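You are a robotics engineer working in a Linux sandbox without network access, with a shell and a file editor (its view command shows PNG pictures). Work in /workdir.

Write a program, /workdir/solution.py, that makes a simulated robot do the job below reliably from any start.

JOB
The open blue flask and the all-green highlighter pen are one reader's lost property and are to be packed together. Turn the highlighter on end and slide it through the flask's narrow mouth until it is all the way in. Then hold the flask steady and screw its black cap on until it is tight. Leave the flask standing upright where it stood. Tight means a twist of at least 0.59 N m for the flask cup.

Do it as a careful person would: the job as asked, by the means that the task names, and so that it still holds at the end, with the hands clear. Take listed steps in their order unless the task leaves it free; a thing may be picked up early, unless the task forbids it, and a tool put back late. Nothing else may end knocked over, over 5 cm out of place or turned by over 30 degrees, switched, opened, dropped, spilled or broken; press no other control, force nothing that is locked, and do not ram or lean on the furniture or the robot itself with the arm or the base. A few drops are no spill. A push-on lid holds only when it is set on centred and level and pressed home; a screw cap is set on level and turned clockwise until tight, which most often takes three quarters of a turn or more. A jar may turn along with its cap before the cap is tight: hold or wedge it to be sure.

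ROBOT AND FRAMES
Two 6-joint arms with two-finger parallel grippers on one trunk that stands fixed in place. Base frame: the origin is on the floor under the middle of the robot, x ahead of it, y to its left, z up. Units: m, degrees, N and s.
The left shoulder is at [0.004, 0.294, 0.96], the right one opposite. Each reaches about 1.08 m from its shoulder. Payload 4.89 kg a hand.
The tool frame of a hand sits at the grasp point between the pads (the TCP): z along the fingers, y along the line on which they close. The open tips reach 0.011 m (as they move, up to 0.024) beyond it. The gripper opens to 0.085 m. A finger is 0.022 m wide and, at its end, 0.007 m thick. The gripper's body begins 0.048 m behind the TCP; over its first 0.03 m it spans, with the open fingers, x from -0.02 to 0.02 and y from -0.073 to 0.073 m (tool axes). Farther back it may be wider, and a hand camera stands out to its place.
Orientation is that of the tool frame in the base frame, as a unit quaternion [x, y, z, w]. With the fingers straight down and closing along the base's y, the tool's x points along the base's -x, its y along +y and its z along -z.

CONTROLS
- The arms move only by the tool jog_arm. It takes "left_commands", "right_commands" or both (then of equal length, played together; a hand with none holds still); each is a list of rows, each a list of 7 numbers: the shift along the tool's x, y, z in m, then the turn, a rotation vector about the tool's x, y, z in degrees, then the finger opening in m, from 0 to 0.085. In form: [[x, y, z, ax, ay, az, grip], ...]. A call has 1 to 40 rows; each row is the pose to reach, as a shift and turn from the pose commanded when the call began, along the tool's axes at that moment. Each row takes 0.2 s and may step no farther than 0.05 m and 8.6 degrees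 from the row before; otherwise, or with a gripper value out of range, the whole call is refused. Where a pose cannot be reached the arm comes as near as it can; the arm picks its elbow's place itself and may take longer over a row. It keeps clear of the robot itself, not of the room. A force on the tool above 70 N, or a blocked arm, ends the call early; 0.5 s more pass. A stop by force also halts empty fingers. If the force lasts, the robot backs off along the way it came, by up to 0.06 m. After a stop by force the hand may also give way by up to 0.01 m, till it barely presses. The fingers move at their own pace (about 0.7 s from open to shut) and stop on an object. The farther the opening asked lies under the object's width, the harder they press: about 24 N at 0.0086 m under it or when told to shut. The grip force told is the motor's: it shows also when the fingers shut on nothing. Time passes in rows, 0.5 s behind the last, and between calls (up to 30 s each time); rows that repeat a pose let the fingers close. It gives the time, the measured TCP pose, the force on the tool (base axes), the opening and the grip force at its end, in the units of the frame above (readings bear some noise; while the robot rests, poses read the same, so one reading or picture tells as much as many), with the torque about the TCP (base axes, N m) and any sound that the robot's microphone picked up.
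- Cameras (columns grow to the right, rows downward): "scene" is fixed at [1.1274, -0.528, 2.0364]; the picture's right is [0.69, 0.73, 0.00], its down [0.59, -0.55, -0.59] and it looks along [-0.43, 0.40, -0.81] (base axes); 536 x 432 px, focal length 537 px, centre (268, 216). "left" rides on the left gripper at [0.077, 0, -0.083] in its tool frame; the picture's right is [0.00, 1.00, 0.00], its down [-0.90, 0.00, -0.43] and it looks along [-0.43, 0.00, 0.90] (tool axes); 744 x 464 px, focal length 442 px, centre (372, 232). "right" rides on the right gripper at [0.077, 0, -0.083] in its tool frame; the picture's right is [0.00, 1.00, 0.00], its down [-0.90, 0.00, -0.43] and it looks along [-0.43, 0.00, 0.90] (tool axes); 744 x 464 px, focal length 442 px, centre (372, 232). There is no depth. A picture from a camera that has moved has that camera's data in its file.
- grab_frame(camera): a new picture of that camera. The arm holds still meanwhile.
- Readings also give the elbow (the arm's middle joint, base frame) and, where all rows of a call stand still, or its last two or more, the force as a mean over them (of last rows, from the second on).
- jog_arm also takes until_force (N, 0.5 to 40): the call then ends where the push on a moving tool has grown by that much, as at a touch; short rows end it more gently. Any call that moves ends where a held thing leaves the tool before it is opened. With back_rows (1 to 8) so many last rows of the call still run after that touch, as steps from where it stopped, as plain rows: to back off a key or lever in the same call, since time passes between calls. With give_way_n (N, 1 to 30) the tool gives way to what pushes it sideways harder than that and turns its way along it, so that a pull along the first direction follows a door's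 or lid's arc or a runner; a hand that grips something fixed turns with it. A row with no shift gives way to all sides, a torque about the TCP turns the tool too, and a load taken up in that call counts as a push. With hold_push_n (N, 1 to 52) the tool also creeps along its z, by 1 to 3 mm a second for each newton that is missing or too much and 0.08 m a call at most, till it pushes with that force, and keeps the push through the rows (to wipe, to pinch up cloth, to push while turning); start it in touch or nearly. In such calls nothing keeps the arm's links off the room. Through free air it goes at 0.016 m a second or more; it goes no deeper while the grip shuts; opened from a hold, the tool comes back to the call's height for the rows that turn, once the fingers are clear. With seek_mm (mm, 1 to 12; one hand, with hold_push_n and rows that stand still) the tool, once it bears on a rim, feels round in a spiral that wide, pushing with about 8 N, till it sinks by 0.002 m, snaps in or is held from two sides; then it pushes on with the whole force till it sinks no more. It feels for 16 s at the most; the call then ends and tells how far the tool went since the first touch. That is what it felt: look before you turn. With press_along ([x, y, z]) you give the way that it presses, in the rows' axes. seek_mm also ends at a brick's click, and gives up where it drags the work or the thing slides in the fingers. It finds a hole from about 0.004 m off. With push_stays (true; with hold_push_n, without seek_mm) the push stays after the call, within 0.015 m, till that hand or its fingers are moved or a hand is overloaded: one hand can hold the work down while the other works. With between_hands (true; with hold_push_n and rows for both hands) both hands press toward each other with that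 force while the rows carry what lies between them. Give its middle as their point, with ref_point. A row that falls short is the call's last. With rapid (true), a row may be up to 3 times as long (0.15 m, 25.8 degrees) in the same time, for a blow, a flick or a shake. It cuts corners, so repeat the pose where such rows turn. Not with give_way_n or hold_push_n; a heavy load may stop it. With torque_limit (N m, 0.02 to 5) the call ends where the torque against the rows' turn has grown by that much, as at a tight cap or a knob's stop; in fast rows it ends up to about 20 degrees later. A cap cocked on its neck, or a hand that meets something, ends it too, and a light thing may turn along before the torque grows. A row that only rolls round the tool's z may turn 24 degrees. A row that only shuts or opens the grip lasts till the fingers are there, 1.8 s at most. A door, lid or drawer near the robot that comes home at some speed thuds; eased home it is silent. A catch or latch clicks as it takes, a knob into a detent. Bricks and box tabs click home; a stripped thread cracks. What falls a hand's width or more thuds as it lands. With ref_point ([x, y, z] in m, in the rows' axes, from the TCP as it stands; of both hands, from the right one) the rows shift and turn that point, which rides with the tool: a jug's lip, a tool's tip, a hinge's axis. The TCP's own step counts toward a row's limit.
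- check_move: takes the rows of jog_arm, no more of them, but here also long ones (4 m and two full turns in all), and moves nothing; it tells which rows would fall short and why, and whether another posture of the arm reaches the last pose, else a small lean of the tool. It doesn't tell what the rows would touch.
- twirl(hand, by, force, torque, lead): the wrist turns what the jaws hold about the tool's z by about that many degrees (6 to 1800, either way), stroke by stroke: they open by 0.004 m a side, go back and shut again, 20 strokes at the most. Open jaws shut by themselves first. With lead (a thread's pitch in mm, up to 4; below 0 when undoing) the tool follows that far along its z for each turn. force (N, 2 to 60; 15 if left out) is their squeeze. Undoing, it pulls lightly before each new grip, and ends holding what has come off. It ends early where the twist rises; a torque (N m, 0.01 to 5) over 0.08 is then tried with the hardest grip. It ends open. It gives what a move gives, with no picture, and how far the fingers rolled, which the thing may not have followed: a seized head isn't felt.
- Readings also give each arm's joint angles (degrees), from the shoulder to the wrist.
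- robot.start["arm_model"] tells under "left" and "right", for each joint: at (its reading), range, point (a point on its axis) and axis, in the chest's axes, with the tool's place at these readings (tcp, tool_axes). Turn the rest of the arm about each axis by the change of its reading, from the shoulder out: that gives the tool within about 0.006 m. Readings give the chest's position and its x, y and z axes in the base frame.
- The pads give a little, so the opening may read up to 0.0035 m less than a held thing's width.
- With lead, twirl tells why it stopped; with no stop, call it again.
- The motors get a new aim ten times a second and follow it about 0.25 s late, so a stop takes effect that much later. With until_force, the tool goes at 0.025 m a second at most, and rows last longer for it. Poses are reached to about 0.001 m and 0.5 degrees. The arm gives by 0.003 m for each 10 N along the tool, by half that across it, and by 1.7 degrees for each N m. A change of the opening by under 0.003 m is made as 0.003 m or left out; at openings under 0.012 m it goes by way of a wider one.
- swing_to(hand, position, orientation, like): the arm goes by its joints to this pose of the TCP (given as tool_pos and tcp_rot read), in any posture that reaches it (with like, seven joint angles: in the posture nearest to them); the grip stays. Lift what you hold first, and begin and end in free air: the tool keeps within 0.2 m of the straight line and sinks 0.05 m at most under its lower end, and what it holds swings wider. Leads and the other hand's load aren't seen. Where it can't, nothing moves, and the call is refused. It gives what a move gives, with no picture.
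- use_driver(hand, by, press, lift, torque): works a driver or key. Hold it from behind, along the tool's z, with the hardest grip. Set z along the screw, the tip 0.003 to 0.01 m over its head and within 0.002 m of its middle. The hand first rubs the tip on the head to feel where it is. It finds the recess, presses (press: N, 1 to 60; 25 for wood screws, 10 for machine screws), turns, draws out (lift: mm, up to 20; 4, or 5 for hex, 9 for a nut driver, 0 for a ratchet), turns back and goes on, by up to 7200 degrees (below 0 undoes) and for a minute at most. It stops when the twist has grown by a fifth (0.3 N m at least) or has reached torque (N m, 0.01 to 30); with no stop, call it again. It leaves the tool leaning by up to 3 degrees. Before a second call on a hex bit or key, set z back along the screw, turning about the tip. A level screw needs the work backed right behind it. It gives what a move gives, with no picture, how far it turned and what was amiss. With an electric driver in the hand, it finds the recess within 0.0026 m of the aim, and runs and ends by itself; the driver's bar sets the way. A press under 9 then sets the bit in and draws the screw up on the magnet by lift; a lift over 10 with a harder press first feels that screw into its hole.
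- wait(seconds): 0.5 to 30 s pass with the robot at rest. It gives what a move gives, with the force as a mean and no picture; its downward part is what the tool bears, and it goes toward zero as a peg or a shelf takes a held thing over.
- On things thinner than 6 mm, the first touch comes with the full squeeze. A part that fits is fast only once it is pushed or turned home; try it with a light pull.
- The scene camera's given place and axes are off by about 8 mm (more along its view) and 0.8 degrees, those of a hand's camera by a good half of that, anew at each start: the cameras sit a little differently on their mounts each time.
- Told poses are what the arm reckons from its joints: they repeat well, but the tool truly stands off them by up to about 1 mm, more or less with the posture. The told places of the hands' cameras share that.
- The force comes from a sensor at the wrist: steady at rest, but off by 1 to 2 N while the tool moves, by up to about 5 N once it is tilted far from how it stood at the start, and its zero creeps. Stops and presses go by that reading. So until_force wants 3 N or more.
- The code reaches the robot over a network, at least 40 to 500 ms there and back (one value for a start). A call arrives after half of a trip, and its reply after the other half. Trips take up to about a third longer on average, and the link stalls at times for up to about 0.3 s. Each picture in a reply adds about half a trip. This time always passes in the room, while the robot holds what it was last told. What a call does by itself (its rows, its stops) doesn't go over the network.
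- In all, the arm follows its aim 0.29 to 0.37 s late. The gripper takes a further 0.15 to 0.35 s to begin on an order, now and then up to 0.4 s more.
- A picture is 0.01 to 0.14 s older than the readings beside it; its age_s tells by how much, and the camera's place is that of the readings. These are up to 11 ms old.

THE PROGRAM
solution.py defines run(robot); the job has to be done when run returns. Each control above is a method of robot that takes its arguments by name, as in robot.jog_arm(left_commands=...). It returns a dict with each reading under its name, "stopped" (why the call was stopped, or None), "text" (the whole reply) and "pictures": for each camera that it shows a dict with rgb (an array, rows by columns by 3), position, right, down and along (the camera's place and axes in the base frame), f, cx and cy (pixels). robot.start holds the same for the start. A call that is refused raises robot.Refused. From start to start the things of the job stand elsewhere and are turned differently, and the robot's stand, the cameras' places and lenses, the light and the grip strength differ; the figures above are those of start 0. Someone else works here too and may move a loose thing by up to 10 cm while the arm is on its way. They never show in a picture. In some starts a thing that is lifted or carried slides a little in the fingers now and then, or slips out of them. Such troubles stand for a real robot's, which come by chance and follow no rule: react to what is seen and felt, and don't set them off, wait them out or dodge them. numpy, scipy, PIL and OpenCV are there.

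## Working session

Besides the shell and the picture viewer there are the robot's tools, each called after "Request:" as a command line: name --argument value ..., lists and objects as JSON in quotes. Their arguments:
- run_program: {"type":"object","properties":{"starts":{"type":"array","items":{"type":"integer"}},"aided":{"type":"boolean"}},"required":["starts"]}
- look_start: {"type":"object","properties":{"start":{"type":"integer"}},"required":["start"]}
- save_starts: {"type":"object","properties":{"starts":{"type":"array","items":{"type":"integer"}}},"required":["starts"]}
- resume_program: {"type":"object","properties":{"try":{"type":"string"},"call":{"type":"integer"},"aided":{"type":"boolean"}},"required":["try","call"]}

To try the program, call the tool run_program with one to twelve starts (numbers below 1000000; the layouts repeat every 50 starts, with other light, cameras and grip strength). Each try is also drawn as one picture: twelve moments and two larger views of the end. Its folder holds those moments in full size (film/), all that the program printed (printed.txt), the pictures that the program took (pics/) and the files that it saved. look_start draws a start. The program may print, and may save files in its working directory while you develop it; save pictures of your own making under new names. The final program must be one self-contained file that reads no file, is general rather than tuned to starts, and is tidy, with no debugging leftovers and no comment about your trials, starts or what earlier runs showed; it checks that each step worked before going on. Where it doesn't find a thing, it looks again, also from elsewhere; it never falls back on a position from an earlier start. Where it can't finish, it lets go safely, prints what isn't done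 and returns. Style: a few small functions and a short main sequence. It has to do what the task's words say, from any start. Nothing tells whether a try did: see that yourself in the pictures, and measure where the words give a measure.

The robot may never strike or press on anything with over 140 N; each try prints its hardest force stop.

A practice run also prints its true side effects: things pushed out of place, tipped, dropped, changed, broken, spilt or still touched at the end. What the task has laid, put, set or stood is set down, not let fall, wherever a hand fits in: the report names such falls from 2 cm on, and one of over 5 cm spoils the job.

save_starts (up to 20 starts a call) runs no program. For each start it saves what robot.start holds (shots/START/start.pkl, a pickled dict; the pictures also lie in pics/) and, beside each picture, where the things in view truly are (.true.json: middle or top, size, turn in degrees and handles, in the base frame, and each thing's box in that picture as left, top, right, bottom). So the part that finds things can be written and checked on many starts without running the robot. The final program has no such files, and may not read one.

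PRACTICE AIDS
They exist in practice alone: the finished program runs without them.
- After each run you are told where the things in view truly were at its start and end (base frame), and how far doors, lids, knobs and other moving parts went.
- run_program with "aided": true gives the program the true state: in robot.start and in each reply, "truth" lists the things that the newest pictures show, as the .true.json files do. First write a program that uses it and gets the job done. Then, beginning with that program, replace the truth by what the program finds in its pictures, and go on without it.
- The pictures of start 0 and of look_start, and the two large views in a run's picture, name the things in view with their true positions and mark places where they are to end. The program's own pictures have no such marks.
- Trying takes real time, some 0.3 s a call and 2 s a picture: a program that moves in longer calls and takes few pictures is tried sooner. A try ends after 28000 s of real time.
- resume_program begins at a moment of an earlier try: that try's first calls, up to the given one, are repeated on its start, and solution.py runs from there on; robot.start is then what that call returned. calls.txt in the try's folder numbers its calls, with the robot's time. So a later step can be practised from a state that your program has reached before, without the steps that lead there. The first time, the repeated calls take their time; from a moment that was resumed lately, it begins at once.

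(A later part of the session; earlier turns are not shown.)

Request:
run_program --starts '[246,247,300,301,303,305,306,309,311,313,320,324]' --aided true

```text
start 246: the program ran to its end; ended at 350 s after 171 calls; force stops 0; side effects: none; picture: runs/035_start246/film.png
truly, at the start (base frame, m): highlighter middle [0.287, 0.028, 0.758], turned 68.0 degrees; vacuum flask middle [0.261, -0.212, 0.876], turned -1.0 degrees
truly, at the end (base frame, m): highlighter middle [0.264, -0.215, 0.819], turned -40.0 degrees; vacuum flask middle [0.262, -0.213, 0.876], turned 0.0 degrees; flask cup middle [0.262, -0.213, 0.982], turned 130.0 degrees
Trouble: stopped in row 6 (left hand): the held thing left the tool
Done: the highlighter is in the flask and the cap is tight at 0.69 N m.

start 247: the program ran to its end; ended at 313 s after 167 calls; force stops 0; side effects: none; picture: runs/035_start247/film.png
truly, at the start (base frame, m): highlighter middle [0.291, 0.24, 0.758], turned -29.0 degrees; vacuum flask middle [0.422, -0.08, 0.876], turned -175.0 degrees
truly, at the end (base frame, m): highlighter middle [0.421, -0.082, 0.819], turned -52.0 degrees; vacuum flask middle [0.421, -0.08, 0.876], turned -175.0 degrees
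Trouble: the highlighter has been moved
Done: the highlighter is in the flask and the cap is tight at 0.70 N m.

start 300: the program ran to its end; ended at 276 s after 143 calls; force stops 0; side effects: none; picture: runs/035_start300/film.png
truly, at the start (base frame, m): highlighter middle [0.684, 0.388, 0.758], turned 21.0 degrees; vacuum flask middle [0.729, -0.105, 0.876], turned 155.0 degrees
truly, at the end (base frame, m): highlighter middle [0.735, -0.104, 0.819], turned -24.0 degrees; vacuum flask middle [0.73, -0.103, 0.876], turned 156.0 degrees
Done: the highlighter is in the flask and the cap is tight at 0.66 N m.

start 301: the program ran to its end; ended at 272 s after 141 calls; force stops 0; side effects: none; picture: runs/035_start301/film.png
truly, at the start (base frame, m): highlighter middle [0.232, 0.197, 0.758], turned 150.0 degrees; vacuum flask middle [0.3, -0.034, 0.876], turned -43.0 degrees
truly, at the end (base frame, m): highlighter middle [0.297, -0.026, 0.819], turned -47.0 degrees; vacuum flask middle [0.3, -0.033, 0.876], turned -45.0 degrees
Done: the highlighter is in the flask and the cap is tight at 0.69 N m.

start 303: the program ran to its end; ended at 389 s after 184 calls; force stops 0; side effects: none; picture: runs/035_start303/film.png
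truly, at the start (base frame, m): highlighter middle [0.417, 0.374, 0.758], turned 81.0 degrees; vacuum flask middle [0.379, -0.081, 0.876], turned 34.0 degrees
truly, at the end (base frame, m): highlighter middle [0.553, 0.156, 0.758], turned -1.0 degrees; vacuum flask middle [0.379, -0.081, 0.876], turned 34.0 degrees
Trouble: stopped in row 6 (left hand): the held thing left the tool
Trouble: the left hand fell short of its goal
Trouble: the left hand fell short of its goal
Trouble: the left hand fell short of its goal
Trouble: the left hand fell short of its goal
Trouble: the left hand fell short of its goal
Trouble: the left hand fell short of its goal
Not done: putting the highlighter in the flask; setting the cap on; screwing the cap tight

start 305: the program ran to its end; ended at 311 s after 145 calls; force stops 0; side effects: none; picture: runs/035_start305/film.png
truly, at the start (base frame, m): highlighter middle [0.349, 0.376, 0.758], turned -168.0 degrees; vacuum flask middle [0.413, -0.344, 0.876], turned 171.0 degrees; marker pen middle [0.35, 0.025, 0.759], turned -90.0 degrees
truly, at the end (base frame, m): highlighter middle [0.412, -0.344, 0.819], turned -98.0 degrees; vacuum flask middle [0.413, -0.344, 0.876], turned 171.0 degrees
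Done: the highlighter is in the flask and the cap is tight at 0.69 N m.

start 306: the program ran to its end; ended at 262 s after 138 calls; force stops 0; side effects: none; picture: runs/035_start306/film.png
truly, at the start (base frame, m): highlighter middle [0.349, 0.645, 0.758], turned 48.0 degrees; vacuum flask middle [0.313, -0.112, 0.876], turned 73.0 degrees
truly, at the end (base frame, m): highlighter middle [0.314, -0.109, 0.819], turned -62.0 degrees; vacuum flask middle [0.312, -0.112, 0.876], turned 70.0 degrees; flask cup middle [0.312, -0.112, 0.982], turned -143.0 degrees
Done: the highlighter is in the flask and the cap is tight at 0.75 N m.

start 309: the program ran to its end; ended at 276 s after 140 calls; force stops 0; side effects: none; picture: runs/035_start309/film.png
truly, at the start (base frame, m): highlighter middle [0.375, 0.41, 0.758], turned 124.0 degrees; vacuum flask middle [0.365, -0.204, 0.876], turned 129.0 degrees
truly, at the end (base frame, m): highlighter middle [0.367, -0.206, 0.819], turned -73.0 degrees; vacuum flask middle [0.366, -0.204, 0.876], turned 129.0 degrees; flask cup middle [0.366, -0.204, 0.982], turned -100.0 degrees
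Done: the highlighter is in the flask and the cap is tight at 0.68 N m.

start 311: the program ran to its end; ended at 339 s after 171 calls; force stops 0; side effects: none; picture: runs/035_start311/film.png
truly, at the start (base frame, m): highlighter middle [0.473, 0.086, 0.758], turned -116.0 degrees; vacuum flask middle [0.273, -0.043, 0.876], turned -33.0 degrees
truly, at the end (base frame, m): highlighter middle [0.272, -0.04, 0.819], turned -91.0 degrees; vacuum flask middle [0.272, -0.043, 0.876], turned -34.0 degrees
Trouble: the highlighter has been moved
Done: the highlighter is in the flask and the cap is tight at 0.71 N m.

start 313: the program ran to its end; ended at 317 s after 143 calls; force stops 0; side effects: none; picture: runs/035_start313/film.png
truly, at the start (base frame, m): highlighter middle [0.79, 0.34, 0.758], turned -51.0 degrees; vacuum flask middle [0.719, -0.147, 0.876], turned 82.0 degrees
truly, at the end (base frame, m): highlighter middle [0.719, -0.145, 0.819], turned -48.0 degrees; vacuum flask middle [0.72, -0.146, 0.876], turned 79.0 degrees
Done: the highlighter is in the flask and the cap is tight at 0.71 N m.

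start 320: the program ran to its end; ended at 545 s after 360 calls; force stops 0; side effects: none; picture: runs/035_start320/film.png
truly, at the start (base frame, m): highlighter middle [0.417, 0.463, 0.758], turned 35.0 degrees; vacuum flask middle [0.218, -0.085, 0.876], turned 119.0 degrees
truly, at the end (base frame, m): highlighter middle [0.221, -0.086, 0.819], turned -69.0 degrees; vacuum flask middle [0.22, -0.085, 0.876], turned 117.0 degrees
Trouble: the highlighter has been moved
Trouble: stopped in row 5 (left hand): the held thing left the tool
Trouble: the right hand finds no clear way
Trouble: the right hand finds no clear way
Trouble: the right hand finds no clear way
Trouble: the right hand finds no clear way
Trouble: the right hand finds no clear way
Trouble: the right hand finds no clear way
Done: the highlighter is in the flask and the cap is tight at 0.69 N m.

start 324: the program ran to its end; ended at 294 s after 146 calls; force stops 0; side effects: none; picture: runs/035_start324/film.png
truly, at the start (base frame, m): highlighter middle [0.273, 0.265, 0.758], turned -137.0 degrees; vacuum flask middle [0.324, -0.148, 0.876], turned -145.0 degrees
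truly, at the end (base frame, m): highlighter middle [0.325, -0.147, 0.819], turned -68.0 degrees; vacuum flask middle [0.325, -0.147, 0.876], turned -144.0 degrees; flask cup middle [0.325, -0.147, 0.982], turned 102.0 degrees
Done: the highlighter is in the flask and the cap is tight at 0.70 N m.
```

```bash
cd /workdir; echo 303; grep -v " turn " runs/035_start303/notes.txt | sed -n '/left the tool/,$p' | sed 's/  */ /g' | cut -c1-165 | head -24; echo 320; grep -v " turn " runs/035_start320/notes.txt | sed -n '/left the tool/,$p' | sed 's/  */ /g' | cut -c1-200 | grep -v "check_move" | head -30;  grep -c check_move runs/035_start320/notes.txt; grep check_move runs/035_start320/notes.txt | sed 's/.*check_move no://' | cut -c1-170 | head -3
```

```text
303
[33|72] STOP stopped in row 6 (left hand): the held thing left the tool; the commanded p
[33|72] HEARD thud, thud
[33|72] T MOVED highlighter [0.553 0.156 0.76 ] yaw -1.0 tilt 70 from [0.404 0.216 1.089] L [0.3893, 0.1209, 1.1166] R [0.3783, -0.2848, 1.2001]
[33|72] TROUBLE stopped in row 6 (left hand): the held thing left the tool
[34|74] T MOVED highlighter [0.553 0.156 0.758] yaw -1.0 tilt 72 from [0.553 0.156 0.76 ] L [0.3893, 0.1209, 1.1166] R [0.3782, -0.2848, 1.2001]
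[37|81] go right park [ 0.42 -0.5 1.18 0. 0. ]
[44|98] go left park [0.42 0.5 1.18 0. 0. ]
[47|105] go right look_for [ 0.322 -0.141 1.232 46.822 0. ]
[48|105] measure flask [ 0.3791 -0.0798 0.75 0. 0. ] 0.7562
[50|110] go right park [ 0.42 -0.5 1.18 0. 0. ]
[52|114] go left look_for [ 0.346 0.418 1.109 -32.524 0. ]
[53|114] measure highlighter [ 0.5593 0.154 0.75 -2.4515 90. ] 0.825
[55|118] go left look_for [ 0.509 0.221 1.109 -53.047 0. ]
[56|118] measure highlighter [ 0.5536 0.1596 0.75 -1.4291 90. ] 0.9417
[59|127] TROUBLE the left hand fell short of its goal
[63|134] go right park [ 0.42 -0.5 1.18 0. 0. ]
[69|147] go left park [0.42 0.5 1.18 0. 0. ]
[72|155] go right look_for [ 0.301 -0.111 1.232 21.835 0. ]
[73|155] measure flask [ 0.3792 -0.0801 0.75 0. 0. ] 0.775
[75|161] go right park [ 0.42 -0.5 1.18 0. 0. ]
[77|165] go left look_for [ 0.47 0.164 1.109 -2.815 0. ]
[78|165] measure highlighter [ 0.5541 0.1558 0.75 -1.4121 90. ] 0.975
[81|173] TROUBLE the left hand fell short of its goal
[85|180] go right park [ 0.42 -0.5 1.18 0. 0. ]
320
[55|113] STOP stopped in row 5 (left hand): the held thing left the tool; the commanded p
[55|113] T MOVED highlighter [0.436 0.525 0.758] yaw 36.0 tilt 18 from [0.438 0.53 0.759] L [0.4422, 0.5332, 0.832] R [0.4199, -0.499, 1.1793]
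[55|113] TROUBLE stopped in row 5 (left hand): the held thing left the tool
[59|120] go right park [ 0.42 -0.5 1.18 0. 0. ]
[66|136] go left park [0.42 0.5 1.18 0. 0. ]
[69|145] go right look_for [ 0.154 -0.138 1.232 39.682 0. ]
[70|145] measure flask [ 0.2189 -0.085 0.75 0. 0. ] 0.7062
[72|151] go right park [ 0.42 -0.5 1.18 0. 0. ]
[74|155] go left look_for [ 0.374 0.474 1.109 41.206 0. ]
[75|155] measure highlighter [ 0.4343 0.5307 0.75 36.1307 90. ] 0.975
[78|162] go left approach [ 0.463 0.552 0.876 36.131 -20. ]
[79|162] measure highlighter [ 0.4319 0.5278 0.75 36.0976 90. ] 0.9083
[81|169] unmoved highlighter 0.6333 [ 0.0009 0.0005 0. -0.0985 0. ]
[82|172] T held highlighter [-0.6255 -0.3632 19.9132] tilt 1 pitch -20.2 z 0.759
[82|172] grasp highlighter 0.0156
[85|180] go right face_flask [ 0.305 -0.27 1.2 115. 30. ]
[88|190] T held highlighter [ 1.2606 -0.3378 24.2377] tilt 89 pitch 69.9 z 1.118
[88|190] go left approach [ 0.213 -0.066 1.128 -72.539 69.777]
[89|190] measure flask [ 0.2185 -0.0847 0.75 0. 0. ] 0.6146
[90|190] hang [-0.0893 -1.264 1.4795] [1.8682 0.5863 0. ] 0.875
[93|197] unmoved flask 0.6104 [-0. 0.0002 0. 0. 0. ]
[94|200] HEARD thud
[94|200] T MOVED highlighter [ 0.22 -0.087 0.819] yaw -58.0 tilt 89 from [ 0.22 -0.087 1.016] L [0.2131, -0.0654, 1.0261] R [0.3043, -0.2707, 1.2001]
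[99|212] go left park [0.42 0.5 1.18 0. 0. ]
[103|221] go right look_for [ 0.248 -0.331 1.139 25.308 0. ]
[104|221] measure cap [ 0.321 -0.3001 0.75 0. 0. ] 0.9417
[106|226] go right face_flask [-0.029 -0.147 1.172 60. 30. ]
[107|226] measure flask [ 0.2205 -0.0843 0.75 0. 0. ] 0.6021
[111|237] go left approach [ 0.262 -0.005 0.911 -117.34 70. ]
[112|237] measure flask [ 0.2206 -0.0843 0.75 0. 0. ] 0.5896
116
 row 7, 8, 9, 10, 11, 12, 13, 14, 15, 16, 17, 18, 19, 20, 21, 22, 23, 24, 25, 26, 27, 28, 29, 30, 31, 32, 33 (row 7: the arm would meet the robot's body; short by 0.011 m
 row 7, 8, 9, 10, 11, 12, 13, 14, 15, 16, 17, 18, 19, 20, 21, 22, 23, 24, 25, 26, 27, 28, 29, 30, 31, 32, 33 (row 7: the arm would meet the robot's body; short by 0.011 m
 row 7, 8, 9, 10, 11, 12, 13, 14, 15, 16, 17, 18, 19, 20, 21, 22, 23, 24, 25, 26, 27, 28, 29, 30, 31, 32, 33 (row 7: the arm would meet the robot's body; short by 0.012 m
```

```bash
cd /workdir && wc -l parts/*.py && cat parts/b_arm.py
```

```text
  289 parts/a_sight.py
  211 parts/b_arm.py
  471 parts/c_job.py
   68 parts/z_dev.py
 1039 total


# ---------------------------------------------------------------- moving

OPEN = 0.085
TRAVEL = 1.10
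UPPER_ARM, FOREARM, SIDE_STEP, WRIST, HAND = 0.425, 0.392, 0.1333, 0.0997, 0.242
JOINT_RANGE = np.array([[-170, -95, 2, -66, 5, -175], [170, 112, 164, 273, 170, 175]])
CAMERA = np.array([0.077, 0.0, -0.083])

# Bodies are covered with balls (x, y, z, radius); those of the hand are given in the tool's axes.
HAND_BALLS = np.array([(0, 0, -0.085, 0.04), (0, 0, -0.13, 0.04), (0, 0, -0.18, 0.042), (0, 0, -HAND, 0.058),
                       (*CAMERA, 0.032), (-0.04, 0, -0.09, 0.022)])
TRUNK_BALLS = np.array([(0, 0, z, 0.06) for z in np.arange(0.85, 1.7, 0.08)]
                       + [(0.06, y, z, 0.08) for y in (-0.42, 0.42) for z in (0.86, 0.96)])
NO_BALLS = np.zeros((0, 4))


def finger_balls(opening):
    tip = (0, opening / 2 + 0.0045, 0.012 - 0.14 * opening, 0.013)
    knuckle = (0, 0.03 + 0.235 * opening, -0.05, 0.026)
    return np.array([tip, knuckle, tip, knuckle]) * [[1, side, 1, 1] for side in (1, 1, -1, -1)]


def finger_drop(pitch):
    """How far the lowest corner of the shut fingers lies below the grasp point."""
    return 0.024 * np.cos(np.radians(pitch)) + 0.011 * abs(np.sin(np.radians(pitch)))


def path_through(poses, step=0.03, turn=7.0):
    """Short steps along straight lines through these poses, with a halt at each."""
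    path = []
    for start, goal in zip(poses, poses[1:]):
        change = goal - start
        count = int(max(np.linalg.norm(change[:3]) / step, np.linalg.norm(change[3:]) / turn)) + 1
        path += [*np.linspace(start, goal, count + 1)[1:], goal]


def viewpoint(target, yaw, pitch, distance, slant, aside=0):
    """The pose from which the hand's camera sees a target: so far away, so many degrees down and right of its axis."""
    sight = Rotation.from_euler("YX", [-slant, -aside], degrees=True).apply(UP)
    return np.r_[target[:3] - tool_axes(yaw, pitch) @ (CAMERA + distance * sight), yaw, pitch]


def fan(yaw, step, limit=180):
    """Yaws to both sides of one, the nearest first."""
    return [yaw + turn for turn in sorted(range(-(limit // step) * step, limit + 1, step), key=abs)]


def shifted(pose, shift):
    return np.r_[pose[:3] + shift, pose[3:]]


def drawn_back(pose, distance):
    return shifted(pose, -distance * tool_axes(*pose[3:])[:, 2])


def raised(pose, height):
    return np.r_[pose[:2], max(pose[2], height), pose[3:]]


def gap_between(balls, others):
    balls = balls.reshape(-1, 1, 4)
    return np.min(np.linalg.norm(balls[..., :3] - others[:, :3], axis=2) - balls[..., 3] - others[:, 3], initial=1.0)


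class Arm:
    """One arm with its gripper and its camera."""

    def __init__(self, robot, side):
        self.robot, self.side = robot, side
        self.mirror = 1 if side == "right" else -1
        self.base = np.array([0.06, -0.42 * self.mirror, 0.96])
        self.grip, self.mount = OPEN, np.zeros(6)
        self.load, self.taken_at = NO_BALLS, None
        self.take(robot.start)

    def take(self, reply):
        self.reply = reply
        self.axes = Rotation.from_quat(self.read("tcp_rot")).as_matrix()
        joints = self.read("joint angles")
        rough_yaw = self.mirror * (joints[0] - joints[6])
        yaw = rough_yaw + (bearing(self.axes[:, 1]) - 90 - rough_yaw + 180) % 360 - 180
        self.pose = np.r_[self.read("tool_pos"), yaw, np.degrees(np.arctan2(-self.axes[2, 0], -self.axes[2, 2]))]

    def read(self, name):
        return np.array(self.reply[f"{self.side}_{name}"])

    def look(self):
        return View(self.robot.grab_frame(camera=self.side)["pictures"][self.side]).remounted(self.mount)

    def outward(self, place):
        """The yaw that points from the arm's base to a place."""
        return bearing(place[:3] - self.base)

    def load_centre(self, pose):
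        """Where the middle of what the hand carries is when the hand has this pose."""
        return pose[:3] + tool_axes(*pose[3:]) @ self.load[:, :3].mean(0)

    def commands(self, path):
        turns = Rotation.from_matrix(self.axes.T @ tool_axes(path[:, 3], path[:, 4])).as_rotvec(degrees=True)
        for before, turn in zip(turns, turns[1:]):
            if np.linalg.norm(turn - before) > 180:
                turn *= 1 - 360 / np.linalg.norm(turn)
        rows = np.c_[(path[:, :3] - self.pose[:3]) @ self.axes, turns, np.full(len(path), self.grip)]
        return {f"{self.side}_commands": rows.tolist()}

    def move(self, *goals, step=0.03, **options):
        """Moves through the goals; tells whether the last was reached with no stop."""
        path = np.vstack([path_through([self.pose, *goals], step), goals[-1]])
        for part in np.array_split(path, len(path) // 25 + 1):
            self.take(self.robot.jog_arm(**self.commands(part), **options))
            if self.reply["stopped"]:
                return False
        return bool(np.all(np.abs(self.pose - goals[-1]) < [0.004, 0.004, 0.004, 2, 2]))

    def reach(self, *goals, **options):
        arrived = self.move(*goals, **options)
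        require(arrived, (self.reply["stopped"] or f"the {self.side} hand fell short of its goal").split(";")[0])

    def roll(self, angle, rows=3, **options):
        """Turns the hand about its fingers' line, clockwise as seen from the wrist."""
        command = [[0, 0, 0, 0, 0, angle * min(1, row / 2), self.grip] for row in range(1, rows + 1)]
        self.take(self.robot.jog_arm(**{f"{self.side}_commands": command}, **options))

        """Drives the fingers; gives the opening at which they come to rest."""
        self.grip = opening
        self.roll(0, rows=6)
        return self.read("width")

    def check_holds(self, shape):
        require(shape.widths[0] < self.read("width") < shape.widths[1], f"the {shape.name} is not in the fingers")

    def ease_off(self):
        """Takes the downward push off what the hand holds, then opens the fingers."""
        self.move(shifted(self.pose, 0.0003 * max(self.read("wrist_force")[2], 0) * UP))
        self.set_grip(OPEN)

    def posture(self, path):
        """The joint angles at each pose of a path and the balls that cover the arm there."""
        axes = tool_axes(path[:, 3], path[:, 4])
        x, y, z = axes.transpose(2, 0, 1)
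        wrist = path[:, :3] - HAND * z - self.base
        with np.errstate(invalid="ignore"):
            pan = np.arctan2(wrist[:, 1], wrist[:, 0]) - self.mirror * np.arcsin(SIDE_STEP / np.hypot(*wrist.T[:2]))
            out = np.stack([np.cos(pan), np.sin(pan), 0 * pan], 1)
            side = np.cross(UP, out)
            link = np.cross(z, side) / np.linalg.norm(np.cross(z, side), axis=1, keepdims=True)
            knuckle = wrist - WRIST * link
            far, high = np.sum(knuckle * out, 1), knuckle[:, 2]
            bend = np.arccos((far ** 2 + high ** 2 - UPPER_ARM ** 2 - FOREARM ** 2) / (2 * UPPER_ARM * FOREARM))
        lean = np.arctan2(far, high) - np.arctan2(FOREARM * np.sin(bend), UPPER_ARM + FOREARM * np.cos(bend))
        joints = [self.mirror * pan, lean, bend, lean + bend + np.arctan2(link[:, 2], np.sum(link * out, 1)),
                  np.arccos(self.mirror * np.sum(z * side, 1)),
                  self.mirror * np.arctan2(np.sum(y * link, 1), -np.sum(x * link, 1))]
        elbow = UPPER_ARM * (np.sin(lean)[:, None] * out + np.cos(lean)[:, None] * UP)
        aside = self.mirror * SIDE_STEP * side
        links = np.vstack([np.linspace(aside, elbow + aside, 6), np.linspace(elbow, knuckle - aside, 6), [knuckle]])
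        hand = np.vstack([HAND_BALLS, finger_balls(max(self.grip, self.read("width"))), self.load])
        centres = np.vstack([links + self.base, path[:, :3] + np.einsum("nij,kj->kni", axes, hand[:, :3])])
        radii = np.r_[np.full(len(links), 0.06), hand[:, 3]]
        return np.degrees(joints).T, np.dstack([centres, np.outer(radii, np.ones(len(path)))])

    def balls(self, *poses):
        return self.posture(np.array(poses or [self.pose]))[1].reshape(-1, 4)

    def clearance(self, path, obstacles):
        """The least gap along a path; a degree left at a joint counts as 2 mm."""
        joints, balls = self.posture(path)
        if np.isnan(joints).any() or np.abs(np.diff(joints, axis=0)).max(initial=0) > 40:
            return -1.0
        slack = 0.002 * min((joints - JOINT_RANGE[0]).min(), (JOINT_RANGE[1] - joints).min())
        table = np.min((balls[..., 2] - balls[..., 3])[:len(balls) - len(self.load)]) - TABLE + 0.02
        return min(slack, table, gap_between(balls[10:], TRUNK_BALLS), gap_between(balls, obstacles))

    def routes(self, goal):
        """Ways to a pose: direct (over the top of everything unless it is near), or by way of the arm's hub."""
        height = 0 if apart(self.pose, goal) < 0.03 else max(TRAVEL, min(self.pose[2], goal[2]))
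        hub = np.r_[0.48, -0.3 * self.mirror, 1.2, 15 * self.mirror, 0]
        return [[raised(self.pose, height), raised(goal, height), goal],
                [raised(self.pose, TRAVEL), hub, raised(goal, TRAVEL), goal],
                [raised(self.pose, 0.87), hub, raised(goal, 0.87), goal]]

    def allowed(self, path):
        rows = path[np.linspace(0, len(path) - 1, min(len(path), 40)).astype(int)]
        return f"{self.side} hand would fall short" not in self.robot.check_move(**self.commands(rows))

    def go(self, options, obstacles, work_obstacles, shun):
        """Picks the first roomy one of several moves, each a list of poses, goes to its beginning and returns it.

        Obstacles rule a move out; balls to shun only count against it.
        """
        plans = []
        for order, poses in enumerate(options):
            work = path_through([poses[0], *poses])
            room = min(0.03, self.clearance(work, work_obstacles))
            if room <= 0:
                continue
            cost = 0.012 * order / len(options) - 2 * min(0, gap_between(self.balls(*poses), shun))
            for rank, route in enumerate(self.routes(poses[0])):
                way = path_through([self.pose, *route])
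                gap = min(room, self.clearance(way[2:], obstacles) + 0.01)
                if gap > 0:
                    plans.append((cost + 0.012 * rank - gap, route, poses, np.vstack([way, work])))
        for _, route, poses, path in sorted(plans, key=lambda plan: plan[0])[:25]:
            if self.allowed(path):
                self.reach(*route)
                return poses
        raise Trouble(f"the {self.side} hand finds no clear way")
```

```bash
cd /workdir && cat parts/c_job.py
```

```text
# ---------------------------------------------------------------- the job

PEN_OPENING = 0.046
CAP_GRIP, FLASK_GRIP = 0.034, 0.13
UPRIGHT_REACH = 0.78
SNUG, TIGHT = 0.18, 0.66
VEERS = (0, -25, 25, -50, 0, -25, 25)  # each new attempt at a step looks from another side
SWEEP = np.array([(x, y, TABLE) for x in (0.42, 0.82) for y in (-0.65, -0.25, 0.15)])


def raising_turn(cap, yaw, pitch):
    """The quarter turn of a hand's pitch that raises a fallen cap's top, or 0 if the table is in the way of it."""
    turn = 90 * np.sign(-pitch if cap[4] == 180 else np.cos(np.radians(yaw - cap[3])))
    return turn if abs(pitch + turn) < 68 else 0


def from_near_side(yaw, pitch):
    """Whether a leaning hand keeps its wrist away from what stands farther back on the table."""
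    return tool_axes(yaw, pitch)[0, 2] > -0.3


class Job:
    """Both arms, and what is known of the things on the table."""

    def __init__(self, robot):
        self.robot = robot
        self.left, self.right = Arm(robot, "left"), Arm(robot, "right")
        views = [View(picture) for picture in robot.start["pictures"].values()]
        self.places = {shape.name: found[0] for shape in (FLASK, CAP, PEN) if (found := spot(views, shape))}
        self.clutter, self.flask_shape, self.twist, self.veer = NO_BALLS, FLASK, 0.0, 0
        self.cap_home = self.last_over_mouth = None

    # -------- getting about

    def obstacles(self, arm, but=None):
        standing = [FLASK] if len(self.right.load) or self.flask_shape is CAPPED_FLASK else [FLASK, CAP]
        return np.vstack([(self.left if arm is self.right else self.right).balls()]
                         + [balls_over(shape, self.places[shape.name]) for shape in standing
                            if shape.name != but and shape.name in self.places])

    def go(self, arm, options, touching=None, shun=NO_BALLS):
        return arm.go(options, self.obstacles(arm), self.obstacles(arm, but=touching), shun)

    def park(self, arm):
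        """Takes a hand aside, and farther out if the flask stands on its side."""
        near = np.r_[0.42, -0.5 * arm.mirror, 1.18, 0, 0]
        far = np.r_[0.3, -0.78 * arm.mirror, 1.18, -50 * arm.mirror, 0]
        crowded = "flask" in self.places and apart(near, self.places["flask"]) < 0.3
        self.go(arm, [[far], [near]] if crowded else [[near], [far]])

    # -------- looking

    def flask_hides(self, target, pose):
        sight = np.linspace(pose[:3] + tool_axes(*pose[3:]) @ CAMERA, target, 12)
        return "flask" in self.places and gap_between(np.c_[sight, np.linspace(0, 0.05, 12)],
                                                      balls_over(FLASK, self.places["flask"])) < 0

    def look_for(self, shape, arm, target):
        """Looks at a place from above, or aslant for the flask once the cap hides its top."""
        pitches = (25, 40) if shape is CAPPED_FLASK else (0, 20, -20)
        yaws = fan(arm.outward(target) + self.veer, 45)
        poses = [viewpoint(target, yaw, pitch, 0.47, 20) for pitch in pitches for yaw in yaws]
        self.go(arm, [[pose] for pose in poses if not self.flask_hides(target, pose)] or [[pose] for pose in poses])
        return arm.look()

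    def leads(self, shape, arm):
        """Yields places where a thing may be: where it last was, where the room's camera shows it, then a sweep."""
        if shape.name in self.places:
            yield self.places[shape.name]
        self.park(arm)
        yield from spot([View(self.robot.grab_frame(camera="scene")["pictures"]["scene"])], shape)[:2]
        start = self.places.get(shape.name, arm.pose)
        for target in sorted(SWEEP * [1, arm.mirror, 1], key=lambda target: apart(target, start)):
            yield from spot([self.look_for(shape, arm, target)], shape)[:1]

    def search(self, shape, arm):
        """Measures a thing with a hand's camera and notes what lies round it; gives its place, or None."""
        for lead in self.leads(shape, arm):
            for _ in range(3):
                view = self.look_for(shape, arm, at_height(lead, shape.balls[:, 2].mean()))
                place = measure(view, shape)
                if place is None:
                    break
                if apart(place, lead) < 0.05:
                    self.places[shape.name], self.clutter = place, clutter_round(view, shape, place)
                    return place
                lead = place
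        return None

    def find(self, shape, arm):
        place = self.search(shape, arm)
        require(place is not None, f"the {shape.name} is not to be seen")
        return place

    def see_again(self, shape, arm):
        """Measures a thing from where the hand stands; gives its new place."""
        place = measure(arm.look(), shape, self.places[shape.name])
        require(place is not None, f"the {shape.name} is no longer where it was")
        self.places[shape.name] = place
        return place

    def check_unmoved(self, shape, arm):
        share, place = refine(arm.look(), shape, self.places[shape.name])
        note("unmoved", shape.name, share, place - self.places[shape.name])
        least = 0.04 if shape is CAP else 0.25
        require(share > least and apart(place, self.places[shape.name]) < 0.015, f"the {shape.name} has been moved")

    def calibrate(self):
        """Learns how the right camera sits on its mount, from views of the flask's mouth from three sides."""
        arm, flask, views = self.right, self.places["flask"], []
        mouth = at_height(flask, FLASK_HEIGHT)
        for turn, slant, aside in ((120, 14, 25), (0, 7, 0), (-120, 14, -25)):
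            self.go(arm, [[viewpoint(mouth, arm.outward(flask) + self.veer + turn * part, pitch,
                                     0.21 + abs(pitch) / 400, slant + max(pitch, 0) / 2.5, aside)]
                          for part in (1, 0.7, 0.4, 0) for pitch in (0, 15, -15, 30, -30, 45)])
            views.append(arm.look())
        ways = leeway(0.1 * LEVEL, mount=np.diag([0.004] * 3 + [0.008] * 3))
        pose, change, share = fit(views, FLASK, flask, ways, (90, 60, 40, 20, 10, 5, 3))
        note("calibrate", pose[:3], change, share)
        require(share > 0.3, "the views of the flask do not agree")
        self.places["flask"], arm.mount = np.r_[pose[:3], 0, 0], arm.mount + change

    def face_flask(self, yaw, aside=0, shun=NO_BALLS):
        """Takes the right hand to where its camera has the whole flask in view."""
        middle = at_height(self.places["flask"], 0.16)
        self.go(self.right, [[viewpoint(middle, way, pitch, 0.45, 14, aside)]
                             for pitch in (30, 45) for way in fan(yaw + self.veer, 15, 90)], shun=shun)

    def watch_flask(self, aside=0):
        """Faces the flask from the side, clear of the left hand's way to it."""
        flask = self.places["flask"]
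        outward = heading(self.left.outward(flask))
        left_way = [(*at_height(flask, 0.37) - back * outward, 0.1) for back in (0, 0.12, 0.24)]
        self.face_flask(90, aside, np.array(left_way))

    def cap_is_on(self, height):
        """Whether, from one side or another, the flask is seen to stand with its cap level and down at this height."""
        for yaw in (60, 15, 105):
            self.face_flask(yaw)
            view = self.right.look()
            share, flask = refine(view, CAPPED_FLASK, self.places["flask"])
            cap, _, cap_share = fit([view], CAP, at_height(flask, height), leeway(0.01 * UP, 0.05 * LEVEL))
            note("cap_is_on", share, flask, cap[2] - TABLE, np.degrees(cap[3:]), cap_share)
            if min(share, cap_share) > 0.3 and cap[2] < TABLE + height + 0.003 and np.linalg.norm(cap[3:]) < 0.05:
                return True
        return False

    # -------- taking hold and letting go

    def approach(self, arm, shape, watcher, options, shun=NO_BALLS):
        """Takes a hand to the beginning of a move at a thing, and looks that the thing is still there."""
        for _ in range(4):
            before = self.places[shape.name]
            poses = self.go(arm, options(before), shape.name, shun)
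            place = self.see_again(shape, watcher)
            require(place[4] == before[4], f"the {shape.name} does not lie as it did")
            if apart(place, before) < 0.012 and abs(np.sin(np.radians(place[3] - before[3]))) < 0.14:
                return [shifted(pose, place[:3] - before[:3]) for pose in poses]
        raise Trouble(f"the {shape.name} does not stay put")

    def grasp(self, arm, shape, watcher, options, shun):
        """Feels its way round a thing, looks that it is still there and shuts the fingers on it."""
        arm.set_grip(PEN_OPENING if shape is PEN else OPEN)
        poses = self.approach(arm, shape, watcher, options, shun)
        if not arm.move(*poses, until_force=4):
            require(np.linalg.norm(arm.pose[:3] - poses[-1][:3]) < 0.02, f"something is in the way to the {shape.name}")
            arm.move(drawn_back(arm.pose, 0.002))
        self.check_unmoved(shape, watcher)
        arm.set_grip(0.0)
        note("grasp", shape.name, arm.read("width"))
        arm.check_holds(shape)
        arm.taken_at = arm.pose

    def pick_up(self, arm, shape, options):
        self.grasp(arm, shape, arm, options, self.clutter)
        balls = balls_over(shape, self.places[shape.name])
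        arm.load = np.c_[(balls[:, :3] - arm.pose[:3]) @ arm.axes, balls[:, 3]]
        arm.reach(shifted(arm.pose, 0.06 * UP), step=0.015)
        arm.check_holds(shape)

    def release(self, arm):
        """Opens the fingers where they are and takes the hand clear; at full stretch it has to lean back first."""
        arm.load, arm.taken_at = NO_BALLS, None
        arm.set_grip(PEN_OPENING if arm.read("width") < 0.055 else OPEN)
        if abs(arm.pose[4]) < 3 and apart(arm.pose, arm.base) > UPRIGHT_REACH:
            arm.move(*(np.r_[arm.pose[:3], arm.outward(arm.pose), pitch] for pitch in (0, 15)))
        arm.move(drawn_back(arm.pose, 0.07), step=0.015)
        self.park(arm)
        arm.set_grip(OPEN)

    def put_back(self, arm):
        """Sets down what a hand still carries where it was taken up, and takes the hand clear."""
        if len(arm.load):
            arm.move(shifted(arm.pose, 0.07 * UP), step=0.015)
            if arm.set_grip(0.0) > 0.008:
                self.go(arm, [[shifted(arm.taken_at, 0.08 * UP)]])
                arm.move(arm.taken_at, until_force=3)
        self.release(arm)

    # -------- the flask

    def get_bearings(self):
        self.park(self.left)
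        self.find(FLASK, self.right)
        self.calibrate()

    def flask_grips(self, flask):
        grips = [np.r_[at_height(flask, FLASK_GRIP) - 0.005 * heading(yaw), yaw, pitch]
                 for pitch in (70, 60) for yaw in fan(self.left.outward(flask), 15, 105)]
        return [[drawn_back(grip, 0.09), grip] for grip in grips]

    def hold_flask(self):
        self.watch_flask(aside=-24)
        flask = self.see_again(self.flask_shape, self.right)
        screwing = [np.r_[at_height(flask, CAP_SLID_ON + CAP_GRIP), yaw, 0] for yaw in fan(0, 45)]
        right_way = np.nan_to_num(self.right.balls(*screwing)) + [0, 0, 0, 0.02]
        self.grasp(self.left, self.flask_shape, self.right, self.flask_grips, right_way)

    # -------- the highlighter

    def pen_grips(self, pen):
        """The leaning fingers take the pen at its middle or, short of room, nearer the end that is to be on top."""
        options = []
        for pitch, offset in ((-20, 0), (-20, 0.025), (-40, 0), (-40, 0.025)):
            for yaw in sorted(fan(pen[3], 180, 360), key=lambda yaw: abs(yaw - self.left.outward(pen))):
                pinch = np.r_[at_height(pen, PEN_RADIUS) + offset * heading(yaw), yaw, pitch]
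                grip = drawn_back(pinch, (finger_drop(pitch) + 0.0015 - PEN_RADIUS) / np.cos(np.radians(pitch)))
                options.append([viewpoint(pen, yaw, pitch, 0.23, 22), drawn_back(grip, 0.03), grip])
        return options

    def pen_slides(self, flask):
        """Raised by a quarter turn, the hand holds the pen on end over the mouth and goes down to the rim."""
        arm, options = self.left, []
        pitch = arm.taken_at[4] + 90
        for yaw in fan(arm.outward(flask), 15, 105):
            over = flask[:3] - arm.load_centre(np.r_[0, 0, 0, yaw, pitch])
            options.append([np.r_[at_height(over, FLASK_HEIGHT + height), yaw, pitch]
                            for height in (0.125, finger_drop(pitch) + 0.004)])
        return options

    def pen_stray(self):
        """How far the hanging pen's lower part is seen to be off from where it should hang."""
        middle, yaw = self.left.load_centre(self.left.pose), self.left.pose[3]
        ways = leeway([0.01 * heading(yaw), 0.01 * UP, 0.002 * heading(yaw + 90)], 0.2 * heading(yaw + 90))
        pen, _, share = fit([self.right.look()], PEN, middle, ways, (40, 20, 10, 5, 3))
        note("hang", 1000 * (pen[:3] - middle), np.degrees(pen[3:]), share)
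        require(share > 0.4 and np.linalg.norm(pen[3:]) < 0.35, "the highlighter hangs askew in the fingers")
        return (placed(-0.035 * UP, pen) - middle) * [1, 1, 0]

    def slide_pen_in(self):
        arm = self.left
        self.watch_flask()
        poses = self.approach(arm, FLASK, self.right, self.pen_slides)
        self.last_over_mouth = PEN
        arm.check_holds(PEN)
        stray = self.pen_stray()
        arm.reach(shifted(poses[0], -stray))
        arm.reach(shifted(poses[1], -stray), until_force=4)
        self.check_unmoved(FLASK, self.right)
        arm.set_grip(PEN_OPENING)
        require(arm.reply.get("heard"), "the highlighter was not heard to land in the flask")
        self.release(arm)
        require(all(apart(place, self.places["flask"]) > 0.2 for place in spot([self.right.look()], PEN)),
                "the highlighter seems to lie beside the flask")

    def pack_pen(self):
        self.park(self.right)
        if self.search(PEN, self.left) is None:
            require(self.last_over_mouth is PEN, "the highlighter is not to be seen")
            print("The highlighter left the fingers over the mouth and is not on the table: taken to be in the flask.")
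            self.park(self.left)
        else:
            self.last_over_mouth = None
            self.pick_up(self.left, PEN, self.pen_grips)
            self.slide_pen_in()

    # -------- the cap

    def cap_leans(self):
        """A far flask can be reached from above only by a leaning hand."""
        near = apart(self.places["flask"], self.right.base) < UPRIGHT_REACH
        return (0, -10, 10, -20, 20) if near else (15, -15, 25, -25)

    def cap_grips(self, cap):
        return [[viewpoint(at_height(cap, 0.03), yaw, pitch, 0.21, 22),
                 *(np.r_[at_height(cap, height), yaw, pitch] for height in (0.09, CAP_GRIP))]
                for pitch in self.cap_leans() for yaw in fan(self.right.outward(cap), 20)]

    def fallen_cap_grips(self, cap, may_shift):
        """Grips for a quarter turn come first; others serve only to shift the cap to a better place."""
        slants = [(yaw, pitch) for pitch in (-50, 40, -65, 25, 15, -15)
                  for yaw in fan(cap[3], 30 if cap[4] == 180 else 180, 360) if from_near_side(yaw, pitch)]
        turning = [slant for slant in slants if raising_turn(cap, *slant)]
        shifting = [slant for slant in slants if may_shift and not raising_turn(cap, *slant)]
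        grips = [np.r_[at_height(cap, 0.032), slant] for slant in turning + shifting]
        return [[viewpoint(grip, *grip[3:], 0.21, 12), grip] for grip in grips]

    def turning_sites(self):
        """Bare places near where the cap first stood, the handiest first."""
        home, flask = self.cap_home, self.places["flask"]
        sites = bare_sites(self.look_for(CAP, self.right, home), home, self.places["cap"])
        return sorted(sites, key=lambda site: abs(apart(site, self.right.base) - 0.55) + abs(site[0] - home[0])
                      - min(apart(site, flask), 0.3))[:8]

    def cap_landings(self, sites, turn):
        """Ways to set the held cap down, turned, that leave room for the next grip; those that stay low come first."""
        arm, cap = self.right, self.places["cap"]
        yaw, pitch = arm.pose[3:]
        next_pitch = -turn / 2 * (cap[4] == 180) if turn else -45 * np.sign(np.cos(np.radians(yaw - cap[3])))
        downs = [np.r_[at_height(site, 0.026), way, pitch + turn] for site in sites for way in fan(yaw, 30, 360)
                 if from_near_side(way, pitch + turn) and from_near_side(way, next_pitch)]
        return [[*start, np.r_[at_height(down, 0.1), down[3], 0], raised(down, TABLE + 0.06), down,
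                 drawn_back(down, 0.07), np.r_[down[:4], next_pitch]] for start in ([arm.pose], []) for down in downs]

    def turn_cap(self, may_shift):
        """Takes the fallen cap and sets it down again so that it can be taken anew; tells whether it was turned."""
        arm, sites = self.right, self.turning_sites()
        self.pick_up(arm, CAP, lambda cap: self.fallen_cap_grips(cap, may_shift))
        turn = raising_turn(self.places["cap"], *arm.pose[3:])
        upright, above, down = self.go(arm, self.cap_landings(sites, turn), "cap", self.clutter)[-5:-2]
        arm.reach(upright, above)
        arm.move(down, until_force=3)
        self.places["cap"][:2] = down[:2]
        self.release(arm)
        return turn != 0

    def stand_cap_up(self):
        """Finds the cap and, if it has fallen over, stands it on its rim by quarter turns; gives its place."""
        turned = True
        for _ in range(6):
            cap = self.find(CAP, self.right)
            if self.cap_home is None:
                self.cap_home = cap[:3].copy()
            if cap[4] == 0:
                return cap
            turned = self.turn_cap(may_shift=turned)
        raise Trouble("the cap does not stand")

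    def over_flask(self, pitches, first):
        """Takes the right hand to the first pose of a way down on the flask, its camera turned from the left hand."""
        flask = self.places["flask"]
        yaws = sorted(fan(self.right.outward(flask), 20), key=lambda yaw: abs(yaw - self.left.pose[3] - 30))
        options = [[first(yaw, pitch), *(np.r_[at_height(flask, height), yaw, pitch] for height in (0.3, 0.236))]
                   for pitch in pitches for yaw in yaws]
        return self.go(self.right, options, touching="flask")

    def line_cap_up(self):
        """Sees the mouth from close by and holds the cap over it; gives the pose at which the cap would be on."""
        arm, mouth = self.right, at_height(self.places["flask"], FLASK_HEIGHT)
        self.last_over_mouth = CAP
        self.over_flask([arm.taken_at[4]], lambda yaw, pitch: viewpoint(mouth, yaw, pitch, 0.18, 7))
        arm.check_holds(CAP)
        share, flask = refine(arm.look(), FLASK, self.places["flask"])
        note("stage", flask[:3], share)
        require(share > 0.3, "the flask's mouth is not to be seen")
        self.places["flask"] = flask
        rim = arm.load_centre(arm.pose) - 0.03 * UP
        above, low = (shifted(arm.pose, at_height(flask, height) - rim)
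                      for height in (FLASK_HEIGHT + 0.03, CAP_SLID_ON - 0.008))
        for _ in range(2):  # the second move takes out what the first one left over
            arm.reach(above)
        return low

    def set_cap_on(self):
        """Lowers the cap over the neck; if it meets the rim, feels round till it sinks."""
        arm, low = self.right, self.line_cap_up()
        arm.move(low, until_force=4)
        note("down", arm.pose[:3] - low[:3])
        if arm.pose[2] > low[2] + 0.035:
            arm.check_holds(CAP)
            arm.move(arm.pose, hold_push_n=10, seek_mm=6, press_along=(-UP @ arm.axes).tolist())
            note("seek", arm.pose[:3] - low[:3])
            arm.move(np.r_[arm.pose[:2], low[2], arm.pose[3:]], until_force=4)
            note("down", arm.pose[:3] - low[:3])
        arm.check_holds(CAP)
        require(arm.pose[2] < low[2] + 0.035, "the cap did not slide over the neck")
        arm.load, self.flask_shape = NO_BALLS, CAPPED_FLASK
        arm.ease_off()

    def cap_flask(self):
        """The flask is held before the cap is taken up, unless the cap stands in the left hand's way."""
        if self.flask_shape is CAPPED_FLASK:
            return
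        out_of_the_way = self.stand_cap_up()[1] < self.places["flask"][1] - 0.13
        if out_of_the_way:
            self.hold_flask()
        self.pick_up(self.right, CAP, self.cap_grips)
        if not out_of_the_way:
            self.hold_flask()
        self.set_cap_on()

    def regrip_cap(self):
        """Winds the open hand back as far as it goes and takes the cap again; gives the torque felt with no load."""
        arm, grip = self.right, at_height(self.places["flask"], CAP_SLID_ON + CAP_GRIP - 0.002)
        arm.reach(np.r_[grip, arm.pose[3], 0])
        arm.reach(np.r_[grip, arm.pose[3] + arm.read("joint angles")[6] + 160, 0])
        arm.reach(np.r_[grip, arm.pose[3], 0])
        idle = arm.read("ft_torque")[2]
        arm.set_grip(0.0)
        arm.check_holds(CAP)
        return idle

    def screw_stroke(self):
        """Turns the cap, finely once it is snug, till the wrist runs out or the cap is tight; tells whether it is."""
        arm, idle = self.right, self.regrip_cap()
        twists, self.twist = [0.0, 0.0], 0.0
        while self.twist < TIGHT:
            angle, push, wrist_limit = (3, 30, 165) if max(twists[-2:]) > SNUG else (12, 8, 110)
            if arm.read("joint angles")[6] > wrist_limit:
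                break
            arm.roll(angle, hold_push_n=push)
            note("turn", arm.pose, arm.read("ft_torque"), arm.read("wrist_force"), [t.get('yaw') for t in arm.reply.get('truth', []) if 'flask' in t['name']])
            require(not arm.reply["stopped"], "the right hand was stopped while turning")
            twists.append(arm.read("ft_torque")[2] - idle)
            self.twist = sorted(twists)[-3]  # a twist counts once three readings have reached it
        arm.ease_off()
        return self.twist >= TIGHT

    def screw_cap(self):
        if self.left.taken_at is None:
            self.hold_flask()
            over = at_height(self.places["flask"], 0.31)
            way_down = self.over_flask(self.cap_leans(), lambda yaw, pitch: np.r_[over, yaw, pitch])
            self.right.reach(*way_down, until_force=4)
        require(any(self.screw_stroke() for _ in range(5)), "the cap does not get tight")
        self.release(self.right)
        self.release(self.left)
        require(self.cap_is_on(CAP_SCREWED_ON), "the cap is not seen to sit right")
        self.park(self.right)

    # -------- setbacks

    def take_stock(self):
        """Finds the flask anew. A cap that slipped over the mouth may have dropped into place."""
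        if self.last_over_mouth is CAP and self.cap_is_on(CAP_SLID_ON):
            self.flask_shape = CAPPED_FLASK
        self.find(self.flask_shape, self.right)

    def attempt(self, step, veer):
        """Runs a step and tells whether it worked; if it did not, both hands let go safely."""
        self.veer = veer
        if succeeds(self.robot, step):
            return True
        for arm in (self.right, self.left):
            succeeds(self.robot, self.put_back, arm)
        succeeds(self.robot, self.take_stock)
        return False


def succeeds(robot, action, *arguments):
    try:
        action(*arguments)
    except (Trouble, robot.Refused) as trouble:
        print("Trouble:", trouble)
        return False
    return True


def run(robot):
    job = Job(robot)
    steps = [("finding the flask", job.get_bearings),
             ("putting the highlighter in the flask", job.pack_pen),
             ("setting the cap on", job.cap_flask),
             ("screwing the cap tight", job.screw_cap)]
    for number, (_, step) in enumerate(steps):
        if not any(job.attempt(step, veer) for veer in VEERS):
            print("Not done:", "; ".join(name for name, _ in steps[number:]))
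            return
    print(f"Done: the highlighter is in the flask and the cap is tight at {job.twist:.2f} N m.")
```

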